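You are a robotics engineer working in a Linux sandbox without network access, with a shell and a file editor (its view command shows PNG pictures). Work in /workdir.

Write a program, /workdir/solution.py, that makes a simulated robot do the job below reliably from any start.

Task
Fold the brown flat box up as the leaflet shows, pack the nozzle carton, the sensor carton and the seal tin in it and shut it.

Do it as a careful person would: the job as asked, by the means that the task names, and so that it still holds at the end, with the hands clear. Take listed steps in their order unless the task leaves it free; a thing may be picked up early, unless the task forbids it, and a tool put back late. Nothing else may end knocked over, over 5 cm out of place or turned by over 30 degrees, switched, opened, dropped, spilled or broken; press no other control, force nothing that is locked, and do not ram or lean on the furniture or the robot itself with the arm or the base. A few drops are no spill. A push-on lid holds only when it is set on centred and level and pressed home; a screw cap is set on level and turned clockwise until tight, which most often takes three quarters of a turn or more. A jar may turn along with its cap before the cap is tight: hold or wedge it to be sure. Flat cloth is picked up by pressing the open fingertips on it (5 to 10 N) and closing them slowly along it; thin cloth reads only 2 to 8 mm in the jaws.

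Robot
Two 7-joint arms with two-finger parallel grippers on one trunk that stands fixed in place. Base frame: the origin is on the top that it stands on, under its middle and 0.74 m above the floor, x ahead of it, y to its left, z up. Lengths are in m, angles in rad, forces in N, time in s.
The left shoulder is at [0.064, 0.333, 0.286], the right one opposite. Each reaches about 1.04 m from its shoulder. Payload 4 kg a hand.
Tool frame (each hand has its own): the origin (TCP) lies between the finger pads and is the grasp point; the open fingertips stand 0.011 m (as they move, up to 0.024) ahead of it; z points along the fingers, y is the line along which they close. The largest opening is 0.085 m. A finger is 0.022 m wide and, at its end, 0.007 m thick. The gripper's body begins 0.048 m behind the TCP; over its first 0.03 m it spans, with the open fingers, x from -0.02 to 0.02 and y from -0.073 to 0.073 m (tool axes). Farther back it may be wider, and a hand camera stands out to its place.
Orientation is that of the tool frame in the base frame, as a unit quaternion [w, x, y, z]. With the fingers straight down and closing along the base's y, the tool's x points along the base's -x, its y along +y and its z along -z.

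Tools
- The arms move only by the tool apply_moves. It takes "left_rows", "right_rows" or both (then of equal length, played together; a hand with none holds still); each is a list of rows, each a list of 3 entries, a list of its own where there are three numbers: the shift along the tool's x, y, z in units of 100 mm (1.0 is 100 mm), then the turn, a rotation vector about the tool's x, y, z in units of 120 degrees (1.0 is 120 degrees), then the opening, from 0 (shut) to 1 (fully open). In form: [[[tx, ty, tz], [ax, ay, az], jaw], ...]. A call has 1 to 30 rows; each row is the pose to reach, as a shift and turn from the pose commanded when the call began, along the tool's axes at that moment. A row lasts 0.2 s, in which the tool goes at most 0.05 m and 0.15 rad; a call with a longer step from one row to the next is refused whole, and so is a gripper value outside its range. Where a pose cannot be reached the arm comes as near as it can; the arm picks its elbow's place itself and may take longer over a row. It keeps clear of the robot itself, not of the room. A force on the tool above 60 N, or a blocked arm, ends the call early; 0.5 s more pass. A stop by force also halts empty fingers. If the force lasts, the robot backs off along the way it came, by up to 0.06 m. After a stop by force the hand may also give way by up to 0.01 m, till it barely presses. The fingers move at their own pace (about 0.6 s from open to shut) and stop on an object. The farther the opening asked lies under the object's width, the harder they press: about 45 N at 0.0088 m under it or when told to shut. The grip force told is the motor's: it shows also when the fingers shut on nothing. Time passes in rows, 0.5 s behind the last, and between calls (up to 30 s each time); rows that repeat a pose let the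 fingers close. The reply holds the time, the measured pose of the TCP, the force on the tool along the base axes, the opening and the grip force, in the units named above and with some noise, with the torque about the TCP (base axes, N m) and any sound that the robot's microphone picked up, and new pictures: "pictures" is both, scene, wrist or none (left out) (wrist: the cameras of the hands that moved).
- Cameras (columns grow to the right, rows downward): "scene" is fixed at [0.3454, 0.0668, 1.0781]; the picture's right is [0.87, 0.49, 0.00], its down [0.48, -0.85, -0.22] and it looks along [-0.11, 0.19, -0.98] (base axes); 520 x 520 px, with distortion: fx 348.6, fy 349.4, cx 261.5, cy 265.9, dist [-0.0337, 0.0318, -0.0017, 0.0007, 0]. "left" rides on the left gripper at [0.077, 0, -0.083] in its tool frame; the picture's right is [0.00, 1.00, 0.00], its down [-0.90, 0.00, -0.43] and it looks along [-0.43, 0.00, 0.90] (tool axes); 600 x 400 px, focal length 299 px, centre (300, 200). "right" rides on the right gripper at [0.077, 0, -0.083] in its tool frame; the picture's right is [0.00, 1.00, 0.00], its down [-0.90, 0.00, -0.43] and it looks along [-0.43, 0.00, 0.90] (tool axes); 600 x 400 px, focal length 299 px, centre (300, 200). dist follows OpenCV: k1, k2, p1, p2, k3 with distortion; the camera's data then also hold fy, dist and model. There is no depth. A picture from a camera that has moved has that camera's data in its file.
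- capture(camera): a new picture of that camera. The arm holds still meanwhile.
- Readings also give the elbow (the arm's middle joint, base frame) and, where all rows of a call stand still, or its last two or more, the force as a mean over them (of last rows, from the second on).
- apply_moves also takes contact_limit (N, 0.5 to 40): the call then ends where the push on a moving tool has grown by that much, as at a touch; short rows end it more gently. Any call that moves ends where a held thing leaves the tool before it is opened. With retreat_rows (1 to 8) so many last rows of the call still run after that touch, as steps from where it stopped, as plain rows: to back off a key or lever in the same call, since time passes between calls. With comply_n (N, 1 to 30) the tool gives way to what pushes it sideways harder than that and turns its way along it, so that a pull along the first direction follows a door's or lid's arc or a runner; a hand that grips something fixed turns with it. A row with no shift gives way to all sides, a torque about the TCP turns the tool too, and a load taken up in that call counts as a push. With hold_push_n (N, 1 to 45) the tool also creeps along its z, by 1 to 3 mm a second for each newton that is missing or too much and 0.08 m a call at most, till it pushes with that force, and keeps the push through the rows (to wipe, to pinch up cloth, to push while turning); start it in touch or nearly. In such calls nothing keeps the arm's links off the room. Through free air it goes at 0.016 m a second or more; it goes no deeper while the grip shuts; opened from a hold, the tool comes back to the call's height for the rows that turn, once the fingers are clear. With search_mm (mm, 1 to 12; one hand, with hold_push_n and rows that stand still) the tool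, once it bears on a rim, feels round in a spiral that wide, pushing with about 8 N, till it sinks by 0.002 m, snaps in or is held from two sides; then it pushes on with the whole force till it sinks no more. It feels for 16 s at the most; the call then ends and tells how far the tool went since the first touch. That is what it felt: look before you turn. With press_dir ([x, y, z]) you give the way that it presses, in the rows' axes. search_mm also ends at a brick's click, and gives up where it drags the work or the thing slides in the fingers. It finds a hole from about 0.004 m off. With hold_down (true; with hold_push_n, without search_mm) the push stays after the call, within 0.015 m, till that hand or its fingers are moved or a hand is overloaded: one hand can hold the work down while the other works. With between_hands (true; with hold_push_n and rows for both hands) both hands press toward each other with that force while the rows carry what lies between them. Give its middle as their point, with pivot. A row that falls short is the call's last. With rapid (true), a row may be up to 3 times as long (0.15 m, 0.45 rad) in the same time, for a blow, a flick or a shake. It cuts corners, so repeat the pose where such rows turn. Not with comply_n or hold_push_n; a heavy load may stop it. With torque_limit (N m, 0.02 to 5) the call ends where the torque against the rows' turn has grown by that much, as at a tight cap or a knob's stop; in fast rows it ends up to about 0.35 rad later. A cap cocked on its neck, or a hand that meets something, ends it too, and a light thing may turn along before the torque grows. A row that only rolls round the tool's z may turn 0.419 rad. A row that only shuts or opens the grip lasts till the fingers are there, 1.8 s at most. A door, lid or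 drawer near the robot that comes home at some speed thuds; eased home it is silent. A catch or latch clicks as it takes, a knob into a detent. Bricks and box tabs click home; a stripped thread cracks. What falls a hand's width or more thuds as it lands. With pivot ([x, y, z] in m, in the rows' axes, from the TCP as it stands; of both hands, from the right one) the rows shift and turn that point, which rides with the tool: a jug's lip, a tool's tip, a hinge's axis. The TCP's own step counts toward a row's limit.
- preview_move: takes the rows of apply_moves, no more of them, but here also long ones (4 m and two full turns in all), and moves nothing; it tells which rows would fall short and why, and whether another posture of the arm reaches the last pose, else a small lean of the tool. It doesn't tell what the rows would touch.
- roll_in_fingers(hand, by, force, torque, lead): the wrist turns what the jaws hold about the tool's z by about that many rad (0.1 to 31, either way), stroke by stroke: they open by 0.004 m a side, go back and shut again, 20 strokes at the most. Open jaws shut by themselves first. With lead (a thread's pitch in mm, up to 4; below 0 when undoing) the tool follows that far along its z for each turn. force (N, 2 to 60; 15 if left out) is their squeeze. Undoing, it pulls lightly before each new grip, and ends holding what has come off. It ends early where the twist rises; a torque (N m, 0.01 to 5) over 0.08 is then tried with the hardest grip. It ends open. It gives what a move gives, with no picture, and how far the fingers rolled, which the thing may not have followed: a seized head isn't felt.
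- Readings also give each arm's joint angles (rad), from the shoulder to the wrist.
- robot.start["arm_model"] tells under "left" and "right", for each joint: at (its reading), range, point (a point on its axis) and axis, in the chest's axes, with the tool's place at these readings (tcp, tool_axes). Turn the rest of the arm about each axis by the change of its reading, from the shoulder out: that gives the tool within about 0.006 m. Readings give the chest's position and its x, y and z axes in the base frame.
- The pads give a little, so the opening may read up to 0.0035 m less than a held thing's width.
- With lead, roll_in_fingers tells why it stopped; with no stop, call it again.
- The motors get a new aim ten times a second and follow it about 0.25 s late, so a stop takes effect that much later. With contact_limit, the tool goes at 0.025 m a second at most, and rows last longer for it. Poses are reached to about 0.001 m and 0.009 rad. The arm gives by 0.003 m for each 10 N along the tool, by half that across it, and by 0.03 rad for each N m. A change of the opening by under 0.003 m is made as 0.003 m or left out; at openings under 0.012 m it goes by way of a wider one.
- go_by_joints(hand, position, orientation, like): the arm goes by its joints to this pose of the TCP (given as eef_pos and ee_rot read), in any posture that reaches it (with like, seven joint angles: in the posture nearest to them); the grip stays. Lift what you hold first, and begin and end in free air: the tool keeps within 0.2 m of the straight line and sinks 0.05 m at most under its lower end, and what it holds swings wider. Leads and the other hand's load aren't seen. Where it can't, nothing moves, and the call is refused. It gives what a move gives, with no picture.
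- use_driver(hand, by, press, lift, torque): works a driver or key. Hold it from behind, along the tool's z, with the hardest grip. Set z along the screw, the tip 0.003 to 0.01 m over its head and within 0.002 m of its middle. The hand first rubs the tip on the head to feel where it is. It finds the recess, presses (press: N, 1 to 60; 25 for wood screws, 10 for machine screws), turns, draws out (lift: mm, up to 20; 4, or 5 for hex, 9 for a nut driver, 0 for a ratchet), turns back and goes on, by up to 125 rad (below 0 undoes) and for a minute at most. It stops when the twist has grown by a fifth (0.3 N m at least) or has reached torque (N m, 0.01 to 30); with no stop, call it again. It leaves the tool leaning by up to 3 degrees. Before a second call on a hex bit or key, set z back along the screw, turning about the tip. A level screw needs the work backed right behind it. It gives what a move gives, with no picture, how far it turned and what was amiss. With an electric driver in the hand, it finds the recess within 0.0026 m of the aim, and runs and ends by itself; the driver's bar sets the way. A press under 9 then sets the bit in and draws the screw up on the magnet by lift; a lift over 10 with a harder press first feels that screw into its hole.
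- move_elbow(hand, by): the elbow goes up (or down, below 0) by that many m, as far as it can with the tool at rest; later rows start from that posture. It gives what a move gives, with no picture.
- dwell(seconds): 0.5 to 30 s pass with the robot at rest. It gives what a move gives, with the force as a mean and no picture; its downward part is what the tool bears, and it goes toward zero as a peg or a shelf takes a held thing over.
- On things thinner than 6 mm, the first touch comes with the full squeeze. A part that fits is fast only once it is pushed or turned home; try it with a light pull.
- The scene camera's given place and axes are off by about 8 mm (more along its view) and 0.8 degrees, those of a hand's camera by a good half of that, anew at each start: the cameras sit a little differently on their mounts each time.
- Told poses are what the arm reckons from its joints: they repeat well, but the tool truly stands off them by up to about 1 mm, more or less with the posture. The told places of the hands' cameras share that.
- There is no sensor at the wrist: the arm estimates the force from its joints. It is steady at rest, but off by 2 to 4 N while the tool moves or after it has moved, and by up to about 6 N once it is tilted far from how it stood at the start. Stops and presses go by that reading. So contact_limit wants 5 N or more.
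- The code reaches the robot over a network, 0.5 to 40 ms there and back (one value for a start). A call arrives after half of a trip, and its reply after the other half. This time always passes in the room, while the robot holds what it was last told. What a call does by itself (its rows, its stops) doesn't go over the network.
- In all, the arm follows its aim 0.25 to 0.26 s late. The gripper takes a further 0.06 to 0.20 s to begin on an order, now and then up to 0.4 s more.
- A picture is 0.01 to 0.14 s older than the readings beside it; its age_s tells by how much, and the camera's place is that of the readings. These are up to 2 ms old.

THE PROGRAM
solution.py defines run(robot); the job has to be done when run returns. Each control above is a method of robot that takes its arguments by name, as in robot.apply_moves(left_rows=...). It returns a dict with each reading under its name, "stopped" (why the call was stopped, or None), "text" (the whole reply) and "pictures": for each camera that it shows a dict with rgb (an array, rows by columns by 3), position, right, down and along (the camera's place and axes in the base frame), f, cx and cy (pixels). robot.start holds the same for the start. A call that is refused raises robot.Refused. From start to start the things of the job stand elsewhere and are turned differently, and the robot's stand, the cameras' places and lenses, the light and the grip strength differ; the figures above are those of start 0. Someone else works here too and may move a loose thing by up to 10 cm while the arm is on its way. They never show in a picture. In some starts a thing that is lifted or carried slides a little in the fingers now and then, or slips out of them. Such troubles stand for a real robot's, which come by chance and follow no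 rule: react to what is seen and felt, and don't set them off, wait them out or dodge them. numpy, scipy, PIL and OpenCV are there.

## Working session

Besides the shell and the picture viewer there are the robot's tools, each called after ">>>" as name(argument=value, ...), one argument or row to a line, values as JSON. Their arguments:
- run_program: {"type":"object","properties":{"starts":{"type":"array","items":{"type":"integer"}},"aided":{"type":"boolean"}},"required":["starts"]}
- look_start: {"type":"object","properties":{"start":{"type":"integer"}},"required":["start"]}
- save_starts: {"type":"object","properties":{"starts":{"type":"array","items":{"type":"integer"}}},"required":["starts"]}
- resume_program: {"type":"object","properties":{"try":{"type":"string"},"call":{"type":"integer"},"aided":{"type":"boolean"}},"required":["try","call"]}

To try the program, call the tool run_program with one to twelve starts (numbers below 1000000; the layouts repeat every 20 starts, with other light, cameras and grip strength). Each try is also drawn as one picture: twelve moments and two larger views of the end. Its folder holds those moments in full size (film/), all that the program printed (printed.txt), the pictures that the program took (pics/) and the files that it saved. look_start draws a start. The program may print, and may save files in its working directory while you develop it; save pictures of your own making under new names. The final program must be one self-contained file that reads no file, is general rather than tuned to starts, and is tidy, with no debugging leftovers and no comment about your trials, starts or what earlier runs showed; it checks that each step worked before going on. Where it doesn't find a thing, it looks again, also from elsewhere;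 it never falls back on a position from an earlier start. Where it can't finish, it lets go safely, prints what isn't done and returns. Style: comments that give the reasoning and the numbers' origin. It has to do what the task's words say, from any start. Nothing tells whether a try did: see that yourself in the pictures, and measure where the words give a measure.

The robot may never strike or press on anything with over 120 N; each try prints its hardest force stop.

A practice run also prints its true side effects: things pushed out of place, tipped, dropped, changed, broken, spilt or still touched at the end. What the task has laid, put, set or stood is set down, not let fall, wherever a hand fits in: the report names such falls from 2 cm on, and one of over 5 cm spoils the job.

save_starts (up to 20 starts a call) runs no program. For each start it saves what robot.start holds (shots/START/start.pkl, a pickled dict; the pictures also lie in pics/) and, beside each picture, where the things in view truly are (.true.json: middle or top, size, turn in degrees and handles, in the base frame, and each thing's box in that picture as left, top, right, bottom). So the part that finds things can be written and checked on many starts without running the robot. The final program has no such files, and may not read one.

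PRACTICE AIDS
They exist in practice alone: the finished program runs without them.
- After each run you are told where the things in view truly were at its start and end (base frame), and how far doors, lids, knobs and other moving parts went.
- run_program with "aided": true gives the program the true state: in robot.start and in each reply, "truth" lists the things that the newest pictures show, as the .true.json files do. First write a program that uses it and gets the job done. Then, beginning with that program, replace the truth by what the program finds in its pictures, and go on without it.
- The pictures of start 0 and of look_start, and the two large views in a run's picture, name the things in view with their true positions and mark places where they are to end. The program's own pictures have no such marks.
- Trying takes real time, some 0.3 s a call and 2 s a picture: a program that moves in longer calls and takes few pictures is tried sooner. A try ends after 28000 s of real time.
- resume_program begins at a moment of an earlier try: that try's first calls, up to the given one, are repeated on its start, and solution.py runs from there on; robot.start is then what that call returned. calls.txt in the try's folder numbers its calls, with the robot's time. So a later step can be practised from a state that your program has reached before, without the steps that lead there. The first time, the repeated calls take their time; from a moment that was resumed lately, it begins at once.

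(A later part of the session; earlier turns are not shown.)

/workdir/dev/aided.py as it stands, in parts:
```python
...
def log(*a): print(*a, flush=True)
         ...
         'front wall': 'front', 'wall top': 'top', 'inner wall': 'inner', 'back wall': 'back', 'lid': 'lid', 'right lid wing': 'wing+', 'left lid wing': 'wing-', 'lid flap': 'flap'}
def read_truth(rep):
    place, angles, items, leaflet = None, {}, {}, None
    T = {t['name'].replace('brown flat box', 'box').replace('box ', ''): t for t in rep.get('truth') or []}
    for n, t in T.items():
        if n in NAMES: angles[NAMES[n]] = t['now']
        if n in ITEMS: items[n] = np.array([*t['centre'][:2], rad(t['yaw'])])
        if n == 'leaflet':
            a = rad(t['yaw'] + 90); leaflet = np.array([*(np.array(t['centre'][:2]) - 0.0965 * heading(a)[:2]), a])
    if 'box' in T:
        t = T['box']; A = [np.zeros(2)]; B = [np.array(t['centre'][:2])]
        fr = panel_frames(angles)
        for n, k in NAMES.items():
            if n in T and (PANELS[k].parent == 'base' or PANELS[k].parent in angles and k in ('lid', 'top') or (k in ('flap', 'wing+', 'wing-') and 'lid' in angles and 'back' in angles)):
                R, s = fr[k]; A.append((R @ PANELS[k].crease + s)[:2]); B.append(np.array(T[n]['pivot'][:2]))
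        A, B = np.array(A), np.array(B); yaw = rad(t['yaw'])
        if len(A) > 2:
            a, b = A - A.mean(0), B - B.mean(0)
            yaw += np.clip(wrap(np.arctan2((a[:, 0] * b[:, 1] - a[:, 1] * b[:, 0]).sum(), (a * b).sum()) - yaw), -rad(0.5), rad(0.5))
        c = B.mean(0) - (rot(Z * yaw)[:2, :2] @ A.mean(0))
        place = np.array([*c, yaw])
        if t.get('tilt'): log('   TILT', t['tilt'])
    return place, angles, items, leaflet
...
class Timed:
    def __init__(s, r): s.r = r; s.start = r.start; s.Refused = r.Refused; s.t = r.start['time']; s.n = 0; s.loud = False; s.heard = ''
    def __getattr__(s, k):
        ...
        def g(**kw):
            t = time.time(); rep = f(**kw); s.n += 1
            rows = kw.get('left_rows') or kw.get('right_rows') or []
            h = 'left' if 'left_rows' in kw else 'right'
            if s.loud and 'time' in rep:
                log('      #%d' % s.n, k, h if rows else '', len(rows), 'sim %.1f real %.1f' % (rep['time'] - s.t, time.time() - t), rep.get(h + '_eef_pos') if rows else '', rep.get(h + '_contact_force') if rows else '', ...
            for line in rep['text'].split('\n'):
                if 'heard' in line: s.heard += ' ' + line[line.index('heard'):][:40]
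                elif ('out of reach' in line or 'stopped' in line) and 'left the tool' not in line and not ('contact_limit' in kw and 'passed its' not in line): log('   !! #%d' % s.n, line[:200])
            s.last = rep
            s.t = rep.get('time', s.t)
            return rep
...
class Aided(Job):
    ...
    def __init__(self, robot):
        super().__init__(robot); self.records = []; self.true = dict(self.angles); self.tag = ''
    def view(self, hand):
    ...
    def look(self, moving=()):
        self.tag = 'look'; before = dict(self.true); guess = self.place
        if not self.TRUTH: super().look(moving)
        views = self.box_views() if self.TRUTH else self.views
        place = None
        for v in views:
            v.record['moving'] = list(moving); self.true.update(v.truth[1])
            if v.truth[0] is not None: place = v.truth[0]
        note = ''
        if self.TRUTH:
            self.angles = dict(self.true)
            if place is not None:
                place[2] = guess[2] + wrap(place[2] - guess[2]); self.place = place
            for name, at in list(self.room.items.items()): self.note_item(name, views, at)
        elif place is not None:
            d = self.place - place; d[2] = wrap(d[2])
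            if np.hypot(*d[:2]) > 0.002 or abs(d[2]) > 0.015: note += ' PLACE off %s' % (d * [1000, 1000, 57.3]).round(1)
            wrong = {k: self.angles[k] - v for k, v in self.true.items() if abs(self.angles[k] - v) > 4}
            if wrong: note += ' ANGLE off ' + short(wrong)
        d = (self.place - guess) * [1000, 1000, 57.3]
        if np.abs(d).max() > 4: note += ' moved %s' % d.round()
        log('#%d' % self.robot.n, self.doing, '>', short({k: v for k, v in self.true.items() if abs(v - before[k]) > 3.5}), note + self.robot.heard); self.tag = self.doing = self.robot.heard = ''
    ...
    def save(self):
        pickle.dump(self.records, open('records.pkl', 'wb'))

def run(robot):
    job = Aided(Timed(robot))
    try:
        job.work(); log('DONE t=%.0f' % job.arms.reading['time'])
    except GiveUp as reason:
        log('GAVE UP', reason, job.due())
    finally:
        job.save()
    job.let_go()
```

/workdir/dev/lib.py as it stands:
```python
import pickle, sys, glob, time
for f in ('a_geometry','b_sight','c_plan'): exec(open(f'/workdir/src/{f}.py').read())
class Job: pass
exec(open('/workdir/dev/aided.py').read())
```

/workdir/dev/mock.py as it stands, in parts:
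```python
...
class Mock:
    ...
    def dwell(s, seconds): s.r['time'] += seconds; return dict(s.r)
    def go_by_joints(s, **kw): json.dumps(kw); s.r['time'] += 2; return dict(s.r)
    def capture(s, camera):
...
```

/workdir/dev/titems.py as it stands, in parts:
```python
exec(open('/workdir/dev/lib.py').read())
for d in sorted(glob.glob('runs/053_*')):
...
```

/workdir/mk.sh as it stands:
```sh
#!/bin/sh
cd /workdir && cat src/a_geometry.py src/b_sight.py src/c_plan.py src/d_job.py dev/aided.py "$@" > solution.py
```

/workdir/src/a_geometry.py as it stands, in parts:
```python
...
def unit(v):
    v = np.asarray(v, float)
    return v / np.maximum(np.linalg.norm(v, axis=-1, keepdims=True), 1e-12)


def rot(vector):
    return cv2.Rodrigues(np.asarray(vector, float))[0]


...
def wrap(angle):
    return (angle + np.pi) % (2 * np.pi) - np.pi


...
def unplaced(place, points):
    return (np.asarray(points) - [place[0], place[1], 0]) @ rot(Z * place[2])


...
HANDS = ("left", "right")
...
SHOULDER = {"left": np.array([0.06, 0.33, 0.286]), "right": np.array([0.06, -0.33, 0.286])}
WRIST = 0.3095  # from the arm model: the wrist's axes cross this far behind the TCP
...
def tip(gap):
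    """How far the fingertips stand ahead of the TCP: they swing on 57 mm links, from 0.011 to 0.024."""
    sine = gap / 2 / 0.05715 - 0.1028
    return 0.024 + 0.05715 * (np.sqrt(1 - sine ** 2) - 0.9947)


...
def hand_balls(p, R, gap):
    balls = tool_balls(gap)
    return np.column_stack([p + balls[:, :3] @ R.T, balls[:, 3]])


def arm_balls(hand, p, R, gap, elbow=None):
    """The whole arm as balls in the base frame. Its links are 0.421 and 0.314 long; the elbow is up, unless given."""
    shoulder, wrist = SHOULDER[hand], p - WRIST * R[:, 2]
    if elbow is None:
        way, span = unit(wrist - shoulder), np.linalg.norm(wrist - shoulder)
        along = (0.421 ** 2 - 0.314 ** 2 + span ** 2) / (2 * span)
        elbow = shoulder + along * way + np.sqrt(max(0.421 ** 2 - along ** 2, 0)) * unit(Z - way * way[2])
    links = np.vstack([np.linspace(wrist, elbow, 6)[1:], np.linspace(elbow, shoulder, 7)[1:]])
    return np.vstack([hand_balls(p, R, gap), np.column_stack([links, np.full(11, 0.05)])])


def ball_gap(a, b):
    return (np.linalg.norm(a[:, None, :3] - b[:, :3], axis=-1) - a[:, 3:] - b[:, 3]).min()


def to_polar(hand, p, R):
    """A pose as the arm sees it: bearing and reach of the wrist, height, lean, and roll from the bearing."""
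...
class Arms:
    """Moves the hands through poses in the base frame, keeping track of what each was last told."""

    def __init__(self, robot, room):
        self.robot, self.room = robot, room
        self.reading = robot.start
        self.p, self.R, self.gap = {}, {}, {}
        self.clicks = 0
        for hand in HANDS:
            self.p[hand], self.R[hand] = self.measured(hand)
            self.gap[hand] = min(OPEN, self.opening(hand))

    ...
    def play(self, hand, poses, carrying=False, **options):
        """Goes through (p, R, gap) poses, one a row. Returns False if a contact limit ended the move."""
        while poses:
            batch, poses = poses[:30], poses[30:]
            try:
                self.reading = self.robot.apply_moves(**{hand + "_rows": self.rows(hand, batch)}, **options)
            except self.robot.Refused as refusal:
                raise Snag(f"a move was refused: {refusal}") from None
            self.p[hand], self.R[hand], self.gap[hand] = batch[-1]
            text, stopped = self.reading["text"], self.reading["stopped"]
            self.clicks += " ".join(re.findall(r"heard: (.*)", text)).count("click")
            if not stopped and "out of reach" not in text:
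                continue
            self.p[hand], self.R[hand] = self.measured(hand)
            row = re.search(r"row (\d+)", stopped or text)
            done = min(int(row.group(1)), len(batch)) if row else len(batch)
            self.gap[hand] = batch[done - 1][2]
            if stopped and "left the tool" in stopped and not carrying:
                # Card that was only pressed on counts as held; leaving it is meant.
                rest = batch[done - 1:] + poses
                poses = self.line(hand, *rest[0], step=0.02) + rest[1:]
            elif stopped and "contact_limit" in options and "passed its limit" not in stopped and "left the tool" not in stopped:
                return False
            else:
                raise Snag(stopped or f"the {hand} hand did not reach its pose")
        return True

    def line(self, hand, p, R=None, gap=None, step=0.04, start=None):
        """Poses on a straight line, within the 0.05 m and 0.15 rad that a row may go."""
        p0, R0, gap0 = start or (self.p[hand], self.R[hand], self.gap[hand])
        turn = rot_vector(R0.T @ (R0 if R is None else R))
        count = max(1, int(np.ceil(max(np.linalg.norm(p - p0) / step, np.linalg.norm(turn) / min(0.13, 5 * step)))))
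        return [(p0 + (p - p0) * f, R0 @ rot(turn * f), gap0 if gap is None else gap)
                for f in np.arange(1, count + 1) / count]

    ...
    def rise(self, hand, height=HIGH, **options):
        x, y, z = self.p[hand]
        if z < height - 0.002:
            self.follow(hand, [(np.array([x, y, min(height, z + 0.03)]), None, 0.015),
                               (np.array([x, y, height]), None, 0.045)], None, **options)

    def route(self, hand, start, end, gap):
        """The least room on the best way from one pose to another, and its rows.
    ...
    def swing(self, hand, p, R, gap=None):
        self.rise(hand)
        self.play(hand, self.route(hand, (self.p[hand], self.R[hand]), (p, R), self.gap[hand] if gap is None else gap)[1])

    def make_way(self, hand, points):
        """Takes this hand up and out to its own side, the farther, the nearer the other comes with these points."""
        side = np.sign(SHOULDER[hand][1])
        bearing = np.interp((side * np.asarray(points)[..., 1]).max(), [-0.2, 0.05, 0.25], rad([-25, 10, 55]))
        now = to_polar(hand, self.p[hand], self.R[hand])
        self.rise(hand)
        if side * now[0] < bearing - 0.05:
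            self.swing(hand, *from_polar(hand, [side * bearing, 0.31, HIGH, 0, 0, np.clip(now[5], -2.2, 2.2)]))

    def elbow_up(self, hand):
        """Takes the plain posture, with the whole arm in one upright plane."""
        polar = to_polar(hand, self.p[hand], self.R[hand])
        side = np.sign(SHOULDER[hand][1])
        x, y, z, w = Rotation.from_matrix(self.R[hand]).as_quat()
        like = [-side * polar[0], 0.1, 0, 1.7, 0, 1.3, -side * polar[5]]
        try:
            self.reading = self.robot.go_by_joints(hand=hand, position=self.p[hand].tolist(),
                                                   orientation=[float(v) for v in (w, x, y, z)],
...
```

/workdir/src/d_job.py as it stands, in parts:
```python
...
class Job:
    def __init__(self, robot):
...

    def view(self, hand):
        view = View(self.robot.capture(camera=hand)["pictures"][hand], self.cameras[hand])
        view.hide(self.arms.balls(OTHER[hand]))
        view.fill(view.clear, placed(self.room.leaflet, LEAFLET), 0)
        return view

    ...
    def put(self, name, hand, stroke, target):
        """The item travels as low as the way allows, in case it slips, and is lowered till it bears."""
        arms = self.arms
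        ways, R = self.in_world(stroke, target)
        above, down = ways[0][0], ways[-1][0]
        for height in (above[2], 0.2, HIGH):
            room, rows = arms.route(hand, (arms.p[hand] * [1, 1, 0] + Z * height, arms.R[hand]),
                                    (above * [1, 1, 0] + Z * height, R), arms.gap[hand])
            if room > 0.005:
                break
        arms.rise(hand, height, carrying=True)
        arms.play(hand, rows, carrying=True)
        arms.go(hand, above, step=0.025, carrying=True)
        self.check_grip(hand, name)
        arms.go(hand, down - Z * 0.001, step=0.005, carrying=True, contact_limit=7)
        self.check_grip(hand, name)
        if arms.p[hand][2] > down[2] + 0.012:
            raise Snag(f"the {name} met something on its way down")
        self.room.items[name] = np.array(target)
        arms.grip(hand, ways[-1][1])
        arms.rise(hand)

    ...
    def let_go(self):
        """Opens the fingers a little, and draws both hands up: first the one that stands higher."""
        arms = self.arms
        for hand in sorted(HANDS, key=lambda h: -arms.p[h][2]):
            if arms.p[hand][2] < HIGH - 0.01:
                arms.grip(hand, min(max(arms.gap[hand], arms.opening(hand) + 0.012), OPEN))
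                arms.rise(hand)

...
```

>>> run_program(
  starts=[2,3,15],
  aided=true,
)

```text
start 2: the program crashed; ended at 197 s after 105 calls; force stops 0; side effects: none; picture: runs/054_start2/film.png
truly, at the start (base frame, m): brown flat box middle [0.218, -0.082, 0.002], turned -4.0 degrees; nozzle carton middle [0.22, -0.401, 0.01], turned 21.0 degrees; brown flat box inside top [0.218, -0.08, 0.003], turned -4.0 degrees; seal tin middle [0.001, -0.168, 0.01], turned 114.0 degrees; brown flat box right front ear middle [0.321, -0.198, 0.002], turned to -0.0 degrees (shut 90.0, open 0.0); brown flat box right back ear middle [0.337, 0.015, 0.002], turned to 0.0 degrees (shut 90.0, open 0.0); brown flat box right lid wing middle [0.335, 0.12, 0.002], turned to 0.0 degrees (shut 90.0, open 0.0); brown flat box right side middle [0.329, -0.091, 0.002], turned to 0.0 degrees (shut 90.0, open 0.0); brown flat box inner wall middle [0.206, -0.243, 0.002], turned to 0.0 degrees (shut 90.0, open 0.0); brown flat box wall top middle [0.208, -0.216, 0.002], turned to -0.0 degrees (shut 90.0, open 0.0); brown flat box front wall middle [0.21, -0.188, 0.002], turned to -0.0 degrees (shut 90.0, open 0.0); brown flat box back wall middle [0.227, 0.024, 0.002], turned to -0.0 degrees (shut 90.0, open 0.0); brown flat box lid middle [0.234, 0.125, 0.002], turned to 0.0 degrees (shut 90.0, open 0.0)
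truly, at the end (base frame, m): brown flat box middle [0.238, -0.079, 0.002], turned -3.0 degrees; nozzle carton middle [0.22, -0.401, 0.01], turned 21.0 degrees; brown flat box inside top [0.238, -0.077, 0.003], turned -3.0 degrees; seal tin middle [0.001, -0.168, 0.01], turned 114.0 degrees; brown flat box right side middle [0.323, -0.084, 0.026], turned to 94.2 degrees (shut 90.0, open 0.0); brown flat box front wall middle [0.232, -0.185, 0.002], turned to 0.0 degrees (shut 90.0, open 0.0); brown flat box right front ear middle [0.337, -0.184, 0.027], turned to -43.4 degrees (shut 90.0, open 0.0); brown flat box wall top middle [0.23, -0.213, 0.002], turned to 0.0 degrees (shut 90.0, open 0.0); brown flat box inner wall middle [0.228, -0.24, 0.002], turned to -0.0 degrees (shut 90.0, open 0.0); brown flat box left side middle [0.127, -0.072, 0.002], turned to 0.1 degrees (shut 90.0, open 0.0); brown flat box left front ear middle [0.121, -0.179, 0.002], turned to 0.0 degrees (shut 90.0, open 0.0); brown flat box back wall middle [0.244, 0.027, 0.002], turned to 0.1 degrees (shut 90.0, open 0.0); brown flat box right back ear middle [0.347, 0.013, 0.027], turned to -43.4 degrees (shut 90.0, open 0.0); brown flat box left back ear middle [0.134, 0.033, 0.002], turned to 0.2 degrees (shut 90.0, open 0.0); brown flat box lid middle [0.25, 0.128, 0.002], turned to -0.1 degrees (shut 90.0, open 0.0); brown flat box right lid wing middle [0.351, 0.125, 0.002], turned to -0.0 degrees (shut 90.0, open 0.0)
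truly, parts that move: brown flat box right front ear turns from 90 (shut) to 0 (open) degrees: -0 at the start, -78.4 to -0 on the way, -43.4 at the end; brown flat box right back ear turns from 90 (shut) to 0 (open) degrees: 0 at the start, -78.4 to 0.2 on the way, -43.4 at the end; brown flat box right lid wing turns from 90 (shut) to 0 (open) degrees: 0 at the start, 0 to 0 on the way, -0 at the end; brown flat box right side turns from 90 (shut) to 0 (open) degrees: 0 at the start, 0 to 160.8 on the way, 94.2 at the end; brown flat box inner wall turns from 90 (shut) to 0 (open) degrees: 0 at the start, 0 to 0 on the way, -0 at the end; brown flat box wall top turns from 90 (shut) to 0 (open) degrees: -0 at the start, -0 to -0 on the way, 0 at the end; brown flat box front wall turns from 90 (shut) to 0 (open) degrees: -0 at the start, -0 to -0 on the way, 0 at the end; brown flat box back wall turns from 90 (shut) to 0 (open) degrees: -0 at the start, -0 to 0.2 on the way, 0.1 at the end
 again: the right hand did not reach its pose.
   !! #95 right hand out of reach, approached as far as the arm can: row 1 (row 1: the arm would meet the other arm; short by 0.015 m and 0.0 rad)
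Looking again: the right hand did not reach its pose.
   !! #97 right hand out of reach, approached as far as the arm can: row 1 (row 1: the arm would meet the other arm; short by 0.015 m and 0.0 rad)
Looking again: the right hand did not reach its pose.
   !! #99 right hand out of reach, approached as far as the arm can: row 1 (row 1: the arm would meet the other arm; short by 0.015 m and 0.0 rad)
Looking again: the right hand did not reach its pose.
   !! #101 right hand out of reach, approached as far as the arm can: row 1 (row 1: the arm would meet the other arm; short by 0.015 m and 0.0 rad)
Looking again: the right hand did not reach its pose.
   !! #103 right hand out of reach, approached as far as the arm can: row 1 (row 1: the arm would meet the other arm; short by 0.015 m and 0.0 rad)
Looking again: the right hand did not reach its pose.
GAVE UP too much has gone wrong [['side-'], ['front ear+', 'front ear-', 'back ear+', 'back ear-'], ['front'], ['inner'], ['seat'], ['wing+', 'wing-', 'flap'], ['nozzle carton'], ['sensor carton'], ['seal tin'], ['back'], ['lid']]
   !! #105 right hand out of reach, approached as far as the arm can: row 1 (row 1: the arm would meet the other arm; short by 0.015 m and 0.0 rad)
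Traceback (most recent call last):
  File "solution.py", line 1856, in run
    job.let_go()
    ~~~~~~~~~~^^
  File "solution.py", line 1693, in let_go
    arms.rise(hand)
    ~~~~~~~~~^^^^^^
  File "solution.py", line 319, in rise
    self.follow(hand, [(np.array([x, y, min(height, z + 0.03)]), None, 0.015),
    ~~~~~~~~~~~^^^^^^^^^^^^^^^^^^^^^^^^^^^^^^^^^^^^^^^^^^^^^^^^^^^^^^^^^^^^^^^
  File "solution.py", line 301, in follow
    return self.play(hand, poses, **options)
           ~~~~~~~~~^^^^^^^^^^^^^^^^^^^^^^^^
  File "solution.py", line 277, in play
    raise Snag(stopped or f"the {hand} hand did not reach its pose")
<run_path>.Snag: the right hand did not reach its pose

start 3: the program ran to its end; ended at 973 s after 372 calls; force stops 1, the hardest at 60 N; side effects: none; picture: runs/054_start3/film.png
truly, at the start (base frame, m): brown flat box middle [0.183, -0.046, 0.002], turned 158.0 degrees; nozzle carton middle [0.003, 0.117, 0.01], turned -75.0 degrees; brown flat box inside top [0.182, -0.048, 0.003], turned 158.0 degrees; sensor carton middle [0.129, -0.553, 0.01], turned -160.0 degrees; seal tin middle [0.143, 0.219, 0.01], turned 8.0 degrees; leaflet middle [0.498, -0.177, 0.133], turned -91.0 degrees; brown flat box left front ear middle [0.326, 0.011, 0.002], turned to -0.0 degrees (shut 90.0, open 0.0); brown flat box left side middle [0.285, -0.088, 0.002], turned to 0.0 degrees (shut 90.0, open 0.0); brown flat box left lid wing middle [0.196, -0.279, 0.002], turned to 0.0 degrees (shut 90.0, open 0.0)
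truly, at the end (base frame, m): brown flat box middle [0.305, 0.251, 0.002], turned 153.0 degrees; nozzle carton middle [0.003, 0.117, 0.01], turned -75.0 degrees; brown flat box inside top [0.305, 0.249, 0.003], turned 153.0 degrees; sensor carton middle [0.129, -0.553, 0.01], turned -160.0 degrees; seal tin middle [0.143, 0.219, 0.01], turned 8.0 degrees; brown flat box right back ear middle [0.218, 0.214, 0.028], turned to 100.6 degrees (shut 90.0, open 0.0); brown flat box left back ear middle [0.323, 0.157, 0.026], turned to 96.0 degrees (shut 90.0, open 0.0); brown flat box lid middle [0.21, 0.067, 0.002], turned to 0.5 degrees (shut 90.0, open 0.0); brown flat box back wall middle [0.257, 0.156, 0.002], turned to -0.6 degrees (shut 90.0, open 0.0); brown flat box right lid wing middle [0.119, 0.11, 0.002], turned to 0.2 degrees (shut 90.0, open 0.0); brown flat box left lid wing middle [0.298, 0.018, 0.002], turned to 0.6 degrees (shut 90.0, open 0.0); brown flat box right side middle [0.228, 0.291, 0.026], turned to 87.7 degrees (shut 90.0, open 0.0); brown flat box left side middle [0.382, 0.212, 0.026], turned to 91.9 degrees (shut 90.0, open 0.0); brown flat box lid flap middle [0.166, -0.019, 0.002], turned to 0.5 degrees (shut 90.0, open 0.0); end guide middle [0.225, 0.75, 0.009], turned -93.0 degrees; brown flat box right front ear middle [0.29, 0.348, 0.027], turned to 87.6 degrees (shut 90.0, open 0.0)
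truly, parts that move: brown flat box left front ear turns from 90 (shut) to 0 (open) degrees: -0 at the start, -78.3 to 166.9 on the way, 91 at the end; brown flat box left side turns from 90 (shut) to 0 (open) degrees: 0 at the start, 0 to 160.8 on the way, 91.9 at the end; brown flat box left lid wing turns from 90 (shut) to 0 (open) degrees: 0 at the start, -0.5 to 0.8 on the way, 0.6 at the end; brown flat box left back ear turns from 90 (shut) to 0 (open) degrees: 0 at the start, -78.2 to 165.6 on the way, 96 at the end; brown flat box inner wall turns from 90 (shut) to 0 (open) degrees: 0 at the start, 0 to 1.3 on the way, 0 at the end; brown flat box wall top turns from 90 (shut) to 0 (open) degrees: -0 at the start, -0.1 to 1.3 on the way, 0.1 at the end; brown flat box back wall turns from 90 (shut) to 0 (open) degrees: -0 at the start, -17.8 to 0.2 on the way, -0.6 at the end; brown flat box right side turns from 90 (shut) to 0 (open) degrees: 0 at the start, 0 to 160.5 on the way, 87.7 at the end
survey t=60 [182. -47. 158.] ['nozzle carton', 'sensor carton', 'seal tin']
#57 side-(r15) > s-=94 fe-=-43 be-=-43 
#67 slide[275  25 166] > s-=90 
   !! #72 left hand out of reach, approached as far as the arm can: row 19 (row 19: the arm would meet the other arm; short by 0.012 m and 0.105 rad)
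Looking again: the left hand did not reach its pose.
#79 side+(l15) >  
#98 side+(r13) >  
#119 side+(l9) > s+=94 fe+=-43 be+=-43 
   TILT 1
   TILT 1
#138 back ear+(r20) > back=-4 be+=9 be-=-30  moved [40. 36.  3.]
#156 front ear-(l18) > back=-0 fe-=98 
   !! #162 stopped in row 28 (left hand): the force on the tool passed its limit at 60 N (the readings are from after the stop); the commanded pose is now the measured one
Looking again: stopped in row 28 (left hand): the force on the tool passed its limit at 60 N (the readings are from after the stop); the commanded pose is now the measured one.
   TILT 1
   TILT 1
#171 back ear+(r18) > back=-4  moved [21.  4.  1.]
   TILT 1
   TILT 1
#183 slide[230   0 173] > s+=90 be-=-34 
#199 back ear-(r20) > be-=97 
#218 front ear+(l17) > s+=94 fe+=-4 be+=0  moved [ 5.  1. -1.]
#236 front ear+(l16) >  
   TILT 1
   TILT 1
#254 back ear+(r15) > be+=9  moved [48. 35.  4.]
   TILT 1
   TILT 1
#271 back ear+(r17) > s+=81 be+=101  moved [9. 2. 2.]
#290 front ear+(l15) > s+=87 fe+=97 
Looking again: the finger found no edge.
#308 front(l10) >   moved [5. 5. 0.]
Looking again: the finger found no edge.
#326 front(l7) > fe-=93  moved [-4.  3. -0.]
Looking again: the finger found no edge.
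#344 front(l3) > fe+=88 
   TILT 1
   TILT 1
#355 slide[305 250 152] >  
#372 front(l7) >  
GAVE UP 4 tries at the front failed [['front'], ['inner'], ['seat'], ['wing+', 'wing-', 'flap'], ['nozzle carton'], ['sensor carton'], ['seal tin'], ['back'], ['lid']]

start 15: the program ran to its end; ended at 314 s after 129 calls; force stops 0; side effects: none; picture: runs/054_start15/film.png
truly, at the start (base frame, m): brown flat box middle [0.229, 0.128, 0.002], turned 8.0 degrees; nozzle carton middle [0.269, -0.164, 0.01], turned 43.0 degrees; brown flat box inside top [0.229, 0.13, 0.003], turned 8.0 degrees; sensor carton middle [0.024, 0.596, 0.01], turned 103.0 degrees; seal tin middle [0.124, -0.073, 0.01], turned 8.0 degrees; brown flat box right lid wing middle [0.299, 0.351, 0.002], turned to 0.0 degrees (shut 90.0, open 0.0); brown flat box right front ear middle [0.354, 0.038, 0.002], turned to -0.0 degrees (shut 90.0, open 0.0); brown flat box lid flap middle [0.186, 0.429, 0.002], turned to 0.0 degrees (shut 90.0, open 0.0); brown flat box wall top middle [0.248, -0.005, 0.002], turned to -0.0 degrees (shut 90.0, open 0.0); brown flat box right back ear middle [0.324, 0.249, 0.002], turned to 0.0 degrees (shut 90.0, open 0.0); brown flat box inner wall middle [0.252, -0.032, 0.002], turned to 0.0 degrees (shut 90.0, open 0.0); brown flat box front wall middle [0.244, 0.023, 0.002], turned to -0.0 degrees (shut 90.0, open 0.0); brown flat box right side middle [0.339, 0.144, 0.002], turned to 0.0 degrees (shut 90.0, open 0.0); brown flat box lid middle [0.199, 0.333, 0.002], turned to 0.0 degrees (shut 90.0, open 0.0); brown flat box back wall middle [0.214, 0.233, 0.002], turned to -0.0 degrees (shut 90.0, open 0.0); brown flat box left front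 ear middle [0.134, 0.006, 0.002], turned to -0.0 degrees (shut 90.0, open 0.0)
truly, at the end (base frame, m): brown flat box middle [0.307, 0.075, 0.002], turned 21.0 degrees; nozzle carton middle [0.286, 0.586, 0.01], turned 46.0 degrees; brown flat box inside top [0.307, 0.076, 0.003], turned 21.0 degrees; sensor carton middle [0.024, 0.596, 0.01], turned 103.0 degrees; seal tin middle [0.124, -0.073, 0.01], turned 8.0 degrees; brown flat box right side middle [0.388, 0.106, 0.026], turned to 90.0 degrees (shut 90.0, open 0.0); brown flat box right front ear middle [0.442, 0.02, 0.026], turned to -42.8 degrees (shut 90.0, open 0.0); brown flat box front wall middle [0.345, -0.025, 0.002], turned to 0.1 degrees (shut 90.0, open 0.0); brown flat box wall top middle [0.355, -0.051, 0.002], turned to 0.0 degrees (shut 90.0, open 0.0); brown flat box inner wall middle [0.365, -0.076, 0.002], turned to 0.0 degrees (shut 90.0, open 0.0); brown flat box left front ear middle [0.242, -0.066, 0.002], turned to 0.1 degrees (shut 90.0, open 0.0); brown flat box left side middle [0.203, 0.035, 0.002], turned to 0.1 degrees (shut 90.0, open 0.0); brown flat box right back ear middle [0.37, 0.204, 0.026], turned to -42.8 degrees (shut 90.0, open 0.0); brown flat box back wall middle [0.269, 0.174, 0.002], turned to 0.0 degrees (shut 90.0, open 0.0); brown flat box left back ear middle [0.166, 0.133, 0.002], turned to 0.2 degrees (shut 90.0, open 0.0); brown flat box lid middle [0.233, 0.268, 0.002], turned to -0.0 degrees (shut 90.0, open 0.0)
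truly, parts that move: brown flat box right lid wing turns from 90 (shut) to 0 (open) degrees: 0 at the start, 0 to 0 on the way, 0 at the end; brown flat box right front ear turns from 90 (shut) to 0 (open) degrees: -0 at the start, -77.9 to -0 on the way, -42.8 at the end; brown flat box lid flap turns from 90 (shut) to 0 (open) degrees: 0 at the start, 0 to 0 on the way, 0 at the end; brown flat box wall top turns from 90 (shut) to 0 (open) degrees: -0 at the start, -0 to -0 on the way, 0 at the end; brown flat box right back ear turns from 90 (shut) to 0 (open) degrees: 0 at the start, -77.9 to 0 on the way, -42.8 at the end; brown flat box inner wall turns from 90 (shut) to 0 (open) degrees: 0 at the start, 0 to 0 on the way, 0 at the end; brown flat box front wall turns from 90 (shut) to 0 (open) degrees: -0 at the start, -0 to 0.1 on the way, 0.1 at the end; brown flat box right side turns from 90 (shut) to 0 (open) degrees: 0 at the start, 0 to 160.7 on the way, 90 at the end
survey t=61 [228. 125.   8.] ['nozzle carton', 'sensor carton', 'seal tin']
#59 side+(l16) > s+=94 fe+=-43 be+=-43 
   !! #64 right hand out of reach, approached as far as the arm can: row 11 (row 11: the arm would meet the other arm; short by 0.004 m and 0.017 rad)
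Looking again: the right hand did not reach its pose.
#71 side-(r9) >  
   !! #75 right hand out of reach, approached as far as the arm can: row 13 (row 13: the arm would meet the other arm; short by 0.008 m and 0.052 rad)
Looking again: the right hand did not reach its pose.
#82 side-(r6) >  
  ITEM off nozzle carton [-4. -3.  2.] 1
#105 slide[305  75  21] >  
   !! #109 right hand out of reach, approached as far as the arm can: row 25 (row 25: the arm would meet the other arm; short by 0.014 m and 0.105 rad)
Looking again: the right hand did not reach its pose.
#117 side-(r13) >  
   !! #121 right hand out of reach, approached as far as the arm can: row 8 (row 8: the arm would meet the other arm; short by 0.021 m and 0.105 rad)
Looking again: the right hand did not reach its pose.
#129 side-(r10) >  
GAVE UP 4 tries at the side- failed [['side-'], ['front ear+', 'front ear-', 'back ear+', 'back ear-'], ['front'], ['inner'], ['seat'], ['wing+', 'wing-', 'flap'], ['nozzle carton'], ['sensor carton'], ['seal tin'], ['back'], ['lid']]
```

```bash
cd /workdir; sed -n 60,66p runs/054_start15/calls.txt | cut -c1-400; head -12 runs/054_start2/printed.txt | cut -c1-200; grep -n -B1 -A1 "meet the other" runs/0[0-5]*/printed.txt | grep -v 054 | cut -c1-260 | head -30
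```

```text
60 127.5 s apply_moves
61 130.0 s apply_moves
62 133.3 s apply_moves
63 134.0 s apply_moves
64 136.8 s apply_moves
65 139.0 s apply_moves
66 141.3 s apply_moves
survey t=63 [217. -83. 356.] ['nozzle carton', 'sensor carton', 'seal tin']
#47 slide[245 -75 356] >   moved [ 5. -0.  1.]
#67 side+(r14) > s+=94 fe+=-43 be+=-43 
   !! #73 left hand out of reach, approached as far as the arm can: row 2 (row 2: the arm would meet the other arm; short by 0.01 m and 0.052 rad)
Looking again: the left hand did not reach its pose.
   !! #75 right hand out of reach, approached as far as the arm can: row 4 (row 4: the arm would meet the other arm; short by 0.029 m and 0.0 rad)
   !! #75 stopped in row 4 (left hand): the arm was blocked (arm near the other arm); the commanded pose is now the measured one
Looking again: stopped in row 4 (left hand): the arm was blocked (arm near the other arm); the commanded pose is now the measured one.
   !! #77 right hand out of reach, approached as far as the arm can: row 2 (row 2: the arm would meet the other arm; short by 0.007 m and 0.0 rad)
Looking again: the right hand did not reach its pose.
   !! #79 right hand out of reach, approached as far as the arm can: row 1 (row 1: the arm would meet the other arm; short by 0.015 m and 0.0 rad)
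Looking again: the right hand did not reach its pose.
runs/014_start2/printed.txt-1- left t 16.3 pos [0.3496 0.0504 0.1496] err [-0.4  0.4 -0.4] F [ 0.5 -1.2 -0.4] gap 0.0 q [1.306, 0.492, 0.763, 1.908, -0.428, 0.915, -1.901]
runs/014_start2/printed.txt:2:cam away stops at [ 0.35  -0.057  0.15 ] the arm would meet the other arm q [0.712, 0.284, 0.264, 2.117, -0.112, 0.754, -1.944]
runs/014_start2/printed.txt:3:cam +x stops at [ 0.35   -0.0473  0.15  ] the arm would meet the other arm q [-0.089, 0.387, -0.759, 2.091, 0.372, 0.799, -0.895]
runs/014_start2/printed.txt:4:cam -x stops at [ 0.35   -0.0397  0.15  ] the arm would meet the other arm q [-0.396, 0.724, -1.377, 2.079, 0.827, 1.077, 1.742]
runs/014_start2/printed.txt:5:cam to stops at [ 0.35   -0.0437  0.15  ] the arm would meet the other arm q [0.162, 0.318, -0.419, 2.1, 0.185, 0.761, 0.871]
runs/014_start2/printed.txt:6:cam away lean 8 stops at [ 0.35   -0.0013  0.15  ] the arm would meet the other arm q [1.061, 0.337, 0.689, 2.121, -0.501, 0.766, -1.609]
runs/014_start2/printed.txt:7:cam +x lean 8 stops at [ 0.35   -0.0013  0.15  ] the arm would meet the other arm q [0.267, 0.316, -0.314, 2.098, -0.035, 0.667, -0.536]
runs/014_start2/printed.txt:8:cam away lean 15 stops at [0.35   0.0223 0.15  ] the arm would meet the other arm q [0.888, 0.305, 0.586, 2.178, -0.648, 0.73, -1.408]
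runs/014_start2/printed.txt:9:cam +x lean 15 stops at [0.35   0.0233 0.15  ] the arm would meet the other arm q [0.024, 0.323, -0.485, 2.154, -0.152, 0.583, -0.358]
runs/014_start2/printed.txt-10-cam away lean 25 every row is in reach
runs/014_start2/printed.txt-11-cam +x lean 25 every row is in reach
runs/014_start2/printed.txt:12:cam +x open stops at [ 0.35   -0.0437  0.15  ] the arm would meet the other arm q [0.325, 0.293, -0.216, 2.105, 0.091, 0.749, -0.599]
runs/014_start2/printed.txt:13:from +x, cam away stops at [0.4503 0.05   0.15  ] the arm would meet the other arm q [0.67, 0.869, 0.024, 1.019, -0.014, 1.253, -0.651]
runs/014_start2/printed.txt:14:from -x, cam -y stops at [0.238 0.05  0.15 ] the arm would meet the other arm q [1.796, 0.461, 0.702, 1.936, -0.38, 0.88, -2.475]
runs/014_start2/printed.txt-15-mast vertical cam away stops at [0.065 0.    0.05 ] the arm would meet the robot's body q [1.312, 0.559, 0.197, 2.145, -0.236, 0.454, -0.929]
--
runs/022_start2/printed.txt-23-[361]    hold force [-1.1 -3.1 28.9] -1.6 give 0.0099
runs/022_start2/printed.txt:24:[399]    !! #74 left hand out of reach, approached as far as the arm can: row 6 (row 6: the arm would meet the other arm; short by 0.005 m and 0.0 rad)
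runs/022_start2/printed.txt-25-Traceback (most recent call last):
--
runs/032_start2/printed.txt-3-[ 29]    hold force [-1.3  2.5 25.1] 0.2 give 0.0098
runs/032_start2/printed.txt:4:[ 43]    !! #12 right hand out of reach, approached as far as the arm can: row 27 (row 27: the arm would meet the other arm; short by 0.016 m and 0.07 rad)
runs/032_start2/printed.txt-5-Traceback (most recent call last):
--
runs/053_start0/printed.txt:1:[ 49]    !! #29 right hand out of reach, approached as far as the arm can: row 19 (row 19: the arm would meet the other arm; short by 0.029 m and 0.017 rad)
runs/053_start0/printed.txt-2-[ 49] FAIL right 0 the right hand did not reach its pose
runs/053_start0/printed.txt:3:[ 51]    !! #30 right hand out of reach, approached as far as the arm can: row 3 (row 3: the arm would meet the other arm; short by 0.007 m and 0.087 rad)
runs/053_start0/printed.txt-4-[ 51] FAIL right 1 the right hand did not reach its pose
runs/053_start0/printed.txt:5:[ 53]    !! #31 right hand out of reach, approached as far as the arm can: row 2 (row 2: the arm would meet the other arm; short by 0.004 m and 0.122 rad)
runs/053_start0/printed.txt-6-[ 53] FAIL right 2 the right hand did not reach its pose
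```

View /workdir/runs/054_start2/film.png

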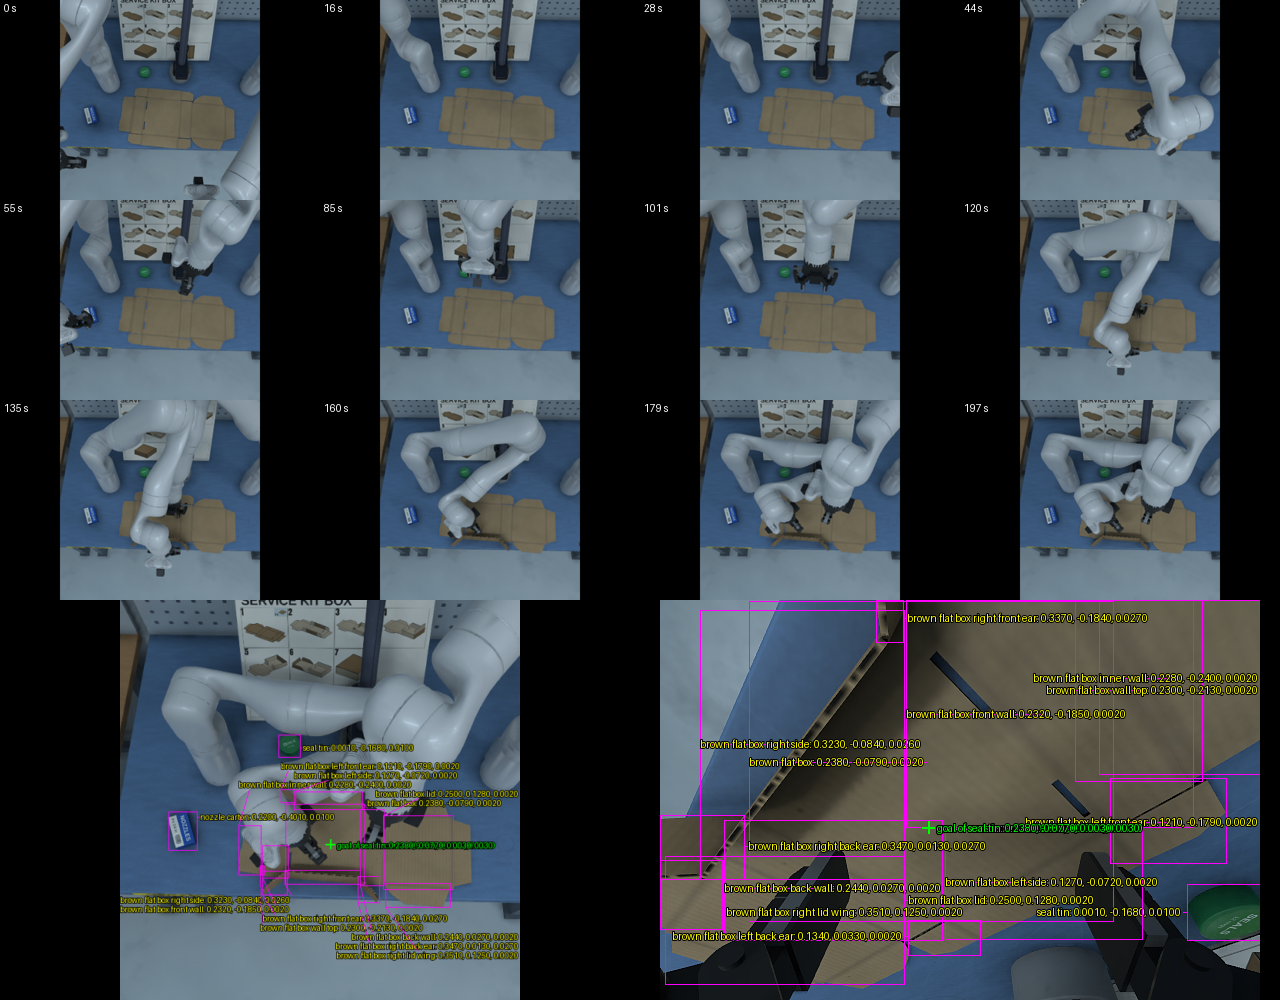

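View /workdir/runs/054_start3/film.png

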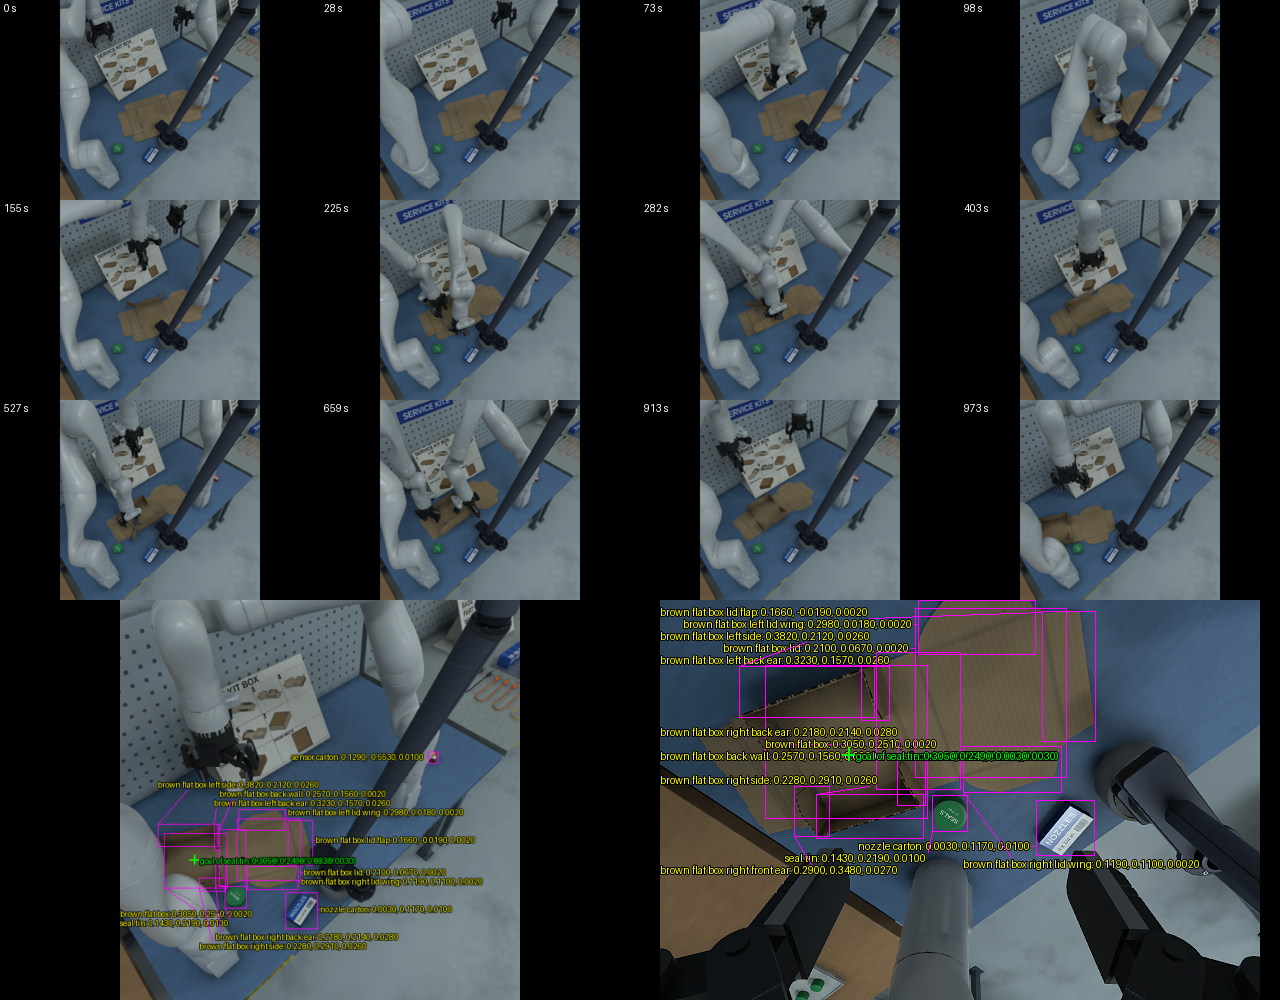

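```bash
cd /workdir; sed -n 119,138p runs/054_start3/calls.txt | tr '\n' ';'; ls runs/054_start3/film; cat dev/sheet.py
```

```text
119 304.9 s capture;120 306.8 s apply_moves;121 309.1 s apply_moves;122 312.9 s apply_moves;123 313.6 s apply_moves;124 317.1 s apply_moves;125 324.2 s apply_moves;126 326.6 s apply_moves;127 327.5 s apply_moves;128 333.0 s dwell;129 337.1 s apply_moves;130 339.0 s apply_moves;131 341.3 s apply_moves;132 342.3 s apply_moves;133 345.1 s apply_moves;134 346.8 s apply_moves;135 349.0 s apply_moves;136 349.0 s capture;137 350.5 s apply_moves;138 350.5 s capture;00_0s.png
01_28s.png
02_73s.png
03_98s.png
04_155s.png
05_225s.png
06_282s.png
07_403s.png
08_527s.png
09_659s.png
10_913s.png
11_973s.png
import sys
from PIL import Image
out, files = sys.argv[1], sys.argv[2:]
ims = [Image.open(f).convert('RGB') for f in files]
cols = 2 if len(ims) <= 4 else 3
w = max(i.width for i in ims); h = max(i.height for i in ims)
S = Image.new('RGB', (w * cols, h * ((len(ims) + cols - 1) // cols)))
for k, i in enumerate(ims): S.paste(i, (k % cols * w, k // cols * h))
S.save(out)
```

```bash
cd /workdir; python3 - <<'E'
p='src/a_geometry.py'; s=open(p).read()
a=s.index('def arm_balls('); b=s.index('def ball_gap')
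s=s[:a]+'''def high_elbow(hand, wrist):
    """Where the elbow is when it is right up. The arm's links are 0.421 and 0.314 long."""
    way, span = unit(wrist - SHOULDER[hand]), np.linalg.norm(wrist - SHOULDER[hand])
    along = (0.421 ** 2 - 0.314 ** 2 + span ** 2) / (2 * span)
    return SHOULDER[hand] + along * way + np.sqrt(max(0.421 ** 2 - along ** 2, 0)) * unit(Z - way * way[2])


def arm_balls(hand, p, R, gap, elbow=None):
    """The whole arm as balls in the base frame."""
    wrist = p - WRIST * R[:, 2]
    elbow = high_elbow(hand, wrist) if elbow is None else elbow
    links = np.vstack([np.linspace(wrist, elbow, 6)[1:], np.linspace(elbow, SHOULDER[hand], 7)[1:]])
    return np.vstack([hand_balls(p, R, gap), np.column_stack([links, np.full(11, 0.05)])])


'''+s[b:]
s=s.replace('''        self.rise(hand)
        self.play(hand, self.route(hand, (self.p[hand], self.R[hand]), (p, R), self.gap[hand] if gap is None else gap)[1])
''','''        self.rise(hand)
        self.travel(hand, self.route(hand, (self.p[hand], self.R[hand]), (p, R), self.gap[hand] if gap is None else gap)[1])

    def travel(self, hand, poses, **options):
        """The arm answers a roll of the hand by swinging its elbow out of line, so that is raised again on the way."""
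        while poses:
            rolls = np.array([to_polar(hand, p, R)[5] for p, R, _ in poses]) - to_polar(hand, self.p[hand], self.R[hand])[5]
            count = max(1, np.sum(np.maximum.accumulate(np.abs(rolls)) < 0.8))
            self.play(hand, poses[:count], **options)
            poses = poses[count:]
            self.raise_elbow(hand)

    def raise_elbow(self, hand):
        astray = high_elbow(hand, self.p[hand] - WRIST * self.R[hand][:, 2]) - self.reading[hand + "_elbow"]
        if np.linalg.norm(astray) > 0.04:
            try:
                self.reading = self.robot.move_elbow(hand=hand, by=float(astray[2] + 0.02))
            except self.robot.Refused as refusal:
                print(f"The {hand} elbow stays where it is: {refusal}")
''')
s=s.replace("batch, poses = poses[:30], poses[30:]","batch, poses = poses[:self.ROWS], poses[self.ROWS:]")
s=s.replace('''keeping track of what each was last told."""
''','''keeping track of what each was last told."""
    ROWS = 30  # the most that a call takes
''')
open(p,'w').write(s)
p='src/d_job.py'; s=open(p).read()
s=s.replace("        arms.play(hand, rows, carrying=True)\n","        arms.travel(hand, rows, carrying=True)\n")
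open(p,'w').write(s)
p='dev/mock.py'; s=open(p).read()
s=s.replace("    def go_by_joints","    def move_elbow(s, **kw): json.dumps(kw); return dict(s.r)\n    def go_by_joints")
open(p,'w').write(s)
p='dev/aided.py'; s=open(p).read()
s=s.replace("""            t = time.time(); rep = f(**kw); s.n += 1
""","""            if k == 'apply_moves' and s.job.arms.ROWS < 30: kw['pictures'] = 'both'
            t = time.time(); rep = f(**kw); s.n += 1
            s.trace.append(dict(n=s.n, k=k, tag=s.job.tag, place=s.job.place, kw=kw, cmd=({h: s.job.arms.p[h].copy() for h in HANDS}, {h: s.job.arms.R[h].copy() for h in HANDS}),
                                truth=read_truth(rep, False) if rep.get('pictures') else None, **{a: b for a, b in rep.items() if a not in ('pictures', 'truth')}))
""").replace("s.heard = ''","s.heard = ''; s.trace = []",1)
s=s.replace("def read_truth(rep):","def read_truth(rep, loud=False):").replace("if t.get('tilt'): log('   TILT', t['tilt'])","if t.get('tilt'): angles['base'] = t['tilt']\n        else: angles['base'] = 0")
s=s.replace("super().__init__(robot); self.records = []","super().__init__(robot); robot.job = self; self.wrap_follow(); self.records = []")
s=s.replace("""    def view(self, hand):
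        view = super""","""    TRACE = ()
    def wrap_follow(self):
        follow = self.arms.follow
        def traced(hand, ways, R, **options):
            if R is not None and len(ways) > 3 and any(t in self.tag for t in self.TRACE): self.arms.ROWS = 4
            try: return follow(hand, ways, R, **options)
            finally: self.arms.ROWS = 30
        self.arms.follow = traced
    def view(self, hand):
        view = super""")
s=s.replace("open('records.pkl', 'wb'))","open('records.pkl', 'wb')); pickle.dump(self.robot.trace, open('trace.pkl', 'wb'))")
s=s.replace("            self.angles = dict(self.true)\n","            self.angles = {**self.true, 'base': 0}\n")
s=s.replace("log('   !! #%d' % s.n, line[:200])","log('   !! #%d' % s.n, line[:130].replace('out of reach, approached as far as the arm can', ''))")
s=s.replace("        job.save()\n    job.let_go()","        job.save()")
open(p,'w').write(s)
E
cat > dev/tr.py <<'E'
"""usage: tr.py run from to [panels...] : prints the trace"""
import sys; exec(open('/workdir/dev/lib.py').read())
T = pickle.load(open(glob.glob('/workdir/runs/%s/trace.pkl' % sys.argv[1])[0], 'rb')); a, b = int(sys.argv[2]), int(sys.argv[3]); names = [n.replace('_', ' ') for n in sys.argv[4:]]
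for i, t in enumerate(T):
    if not a <= t['n'] <= b or t['k'] == 'capture': continue
    h = t['kw'].get('hand') or ('left' if 'left_rows' in t['kw'] else 'right' if 'right_rows' in t['kw'] else h)
    m = np.array(t[h + '_eef_pos']); pl = t['place']; w, x, y, z = t[h + '_ee_rot']; R = Rotation.from_quat([x, y, z, w]).as_matrix()
    c = T[i + 1]['cmd'][0][h] if i + 1 < len(T) else m
    Rb = rot(-Z * pl[2]); el = high_elbow(h, m - WRIST * R[:, 2]) - t[h + '_elbow']
    s = '%d %s %s tip%s give%s F%s g%.0f el%.0f' % (t['n'], t['k'][:2], h[0], (unplaced(pl, m + R[:, 2] * tip(min(t[h + '_finger_gap'], .085))) * 1000).round().astype(int), (Rb @ (m - c) * 1000).round().astype(int), (Rb @ t[h + '_contact_force']).round().astype(int), t[h + '_finger_gap'] * 1000, np.linalg.norm(el) * 1000)
    if t['truth']:
        p, ang = t['truth'][:2]
        s += ' ' + ' '.join('%.0f' % ang[n] if n in ang else '?' for n in names)
        if p is not None:
            d = np.array([*(unplaced(pl, [p[0], p[1], 0])[:2] * 1000), np.degrees(wrap(p[2] - pl[2]))])
            if np.abs(d).max() > 1.5: s += ' box%s' % d.round().astype(int)
    print(re.sub(r'\s+', ' ', s).replace('[ ', '['))
E
echo "Aided.TRACE = ('side', 'ear', 'front', 'inner')" > dev/opt.py; ./mk.sh dev/opt.py; sed -i 's/^def run(robot):\n    job = Aided/XX/' solution.py; OMP_NUM_THREADS=1 timeout 200 python3 dev/tplan.py 15 | cut -c1-300
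```

```text
15 [229 128 8] side+(l16) side-(r9) bear+(l18) fear+(r15) fear-(r15) NOZZ>[280 580](l20) SLIDE[260 -50 0|l20] bear-(l20) front(r10) inner(r16) flap(l16) wing-(r15) wing+(l13) NOZZ(l15) SENS(l6) SEAL(l15) back(l13) lid(l8) | sim 708 cpu 152 pics 40
```

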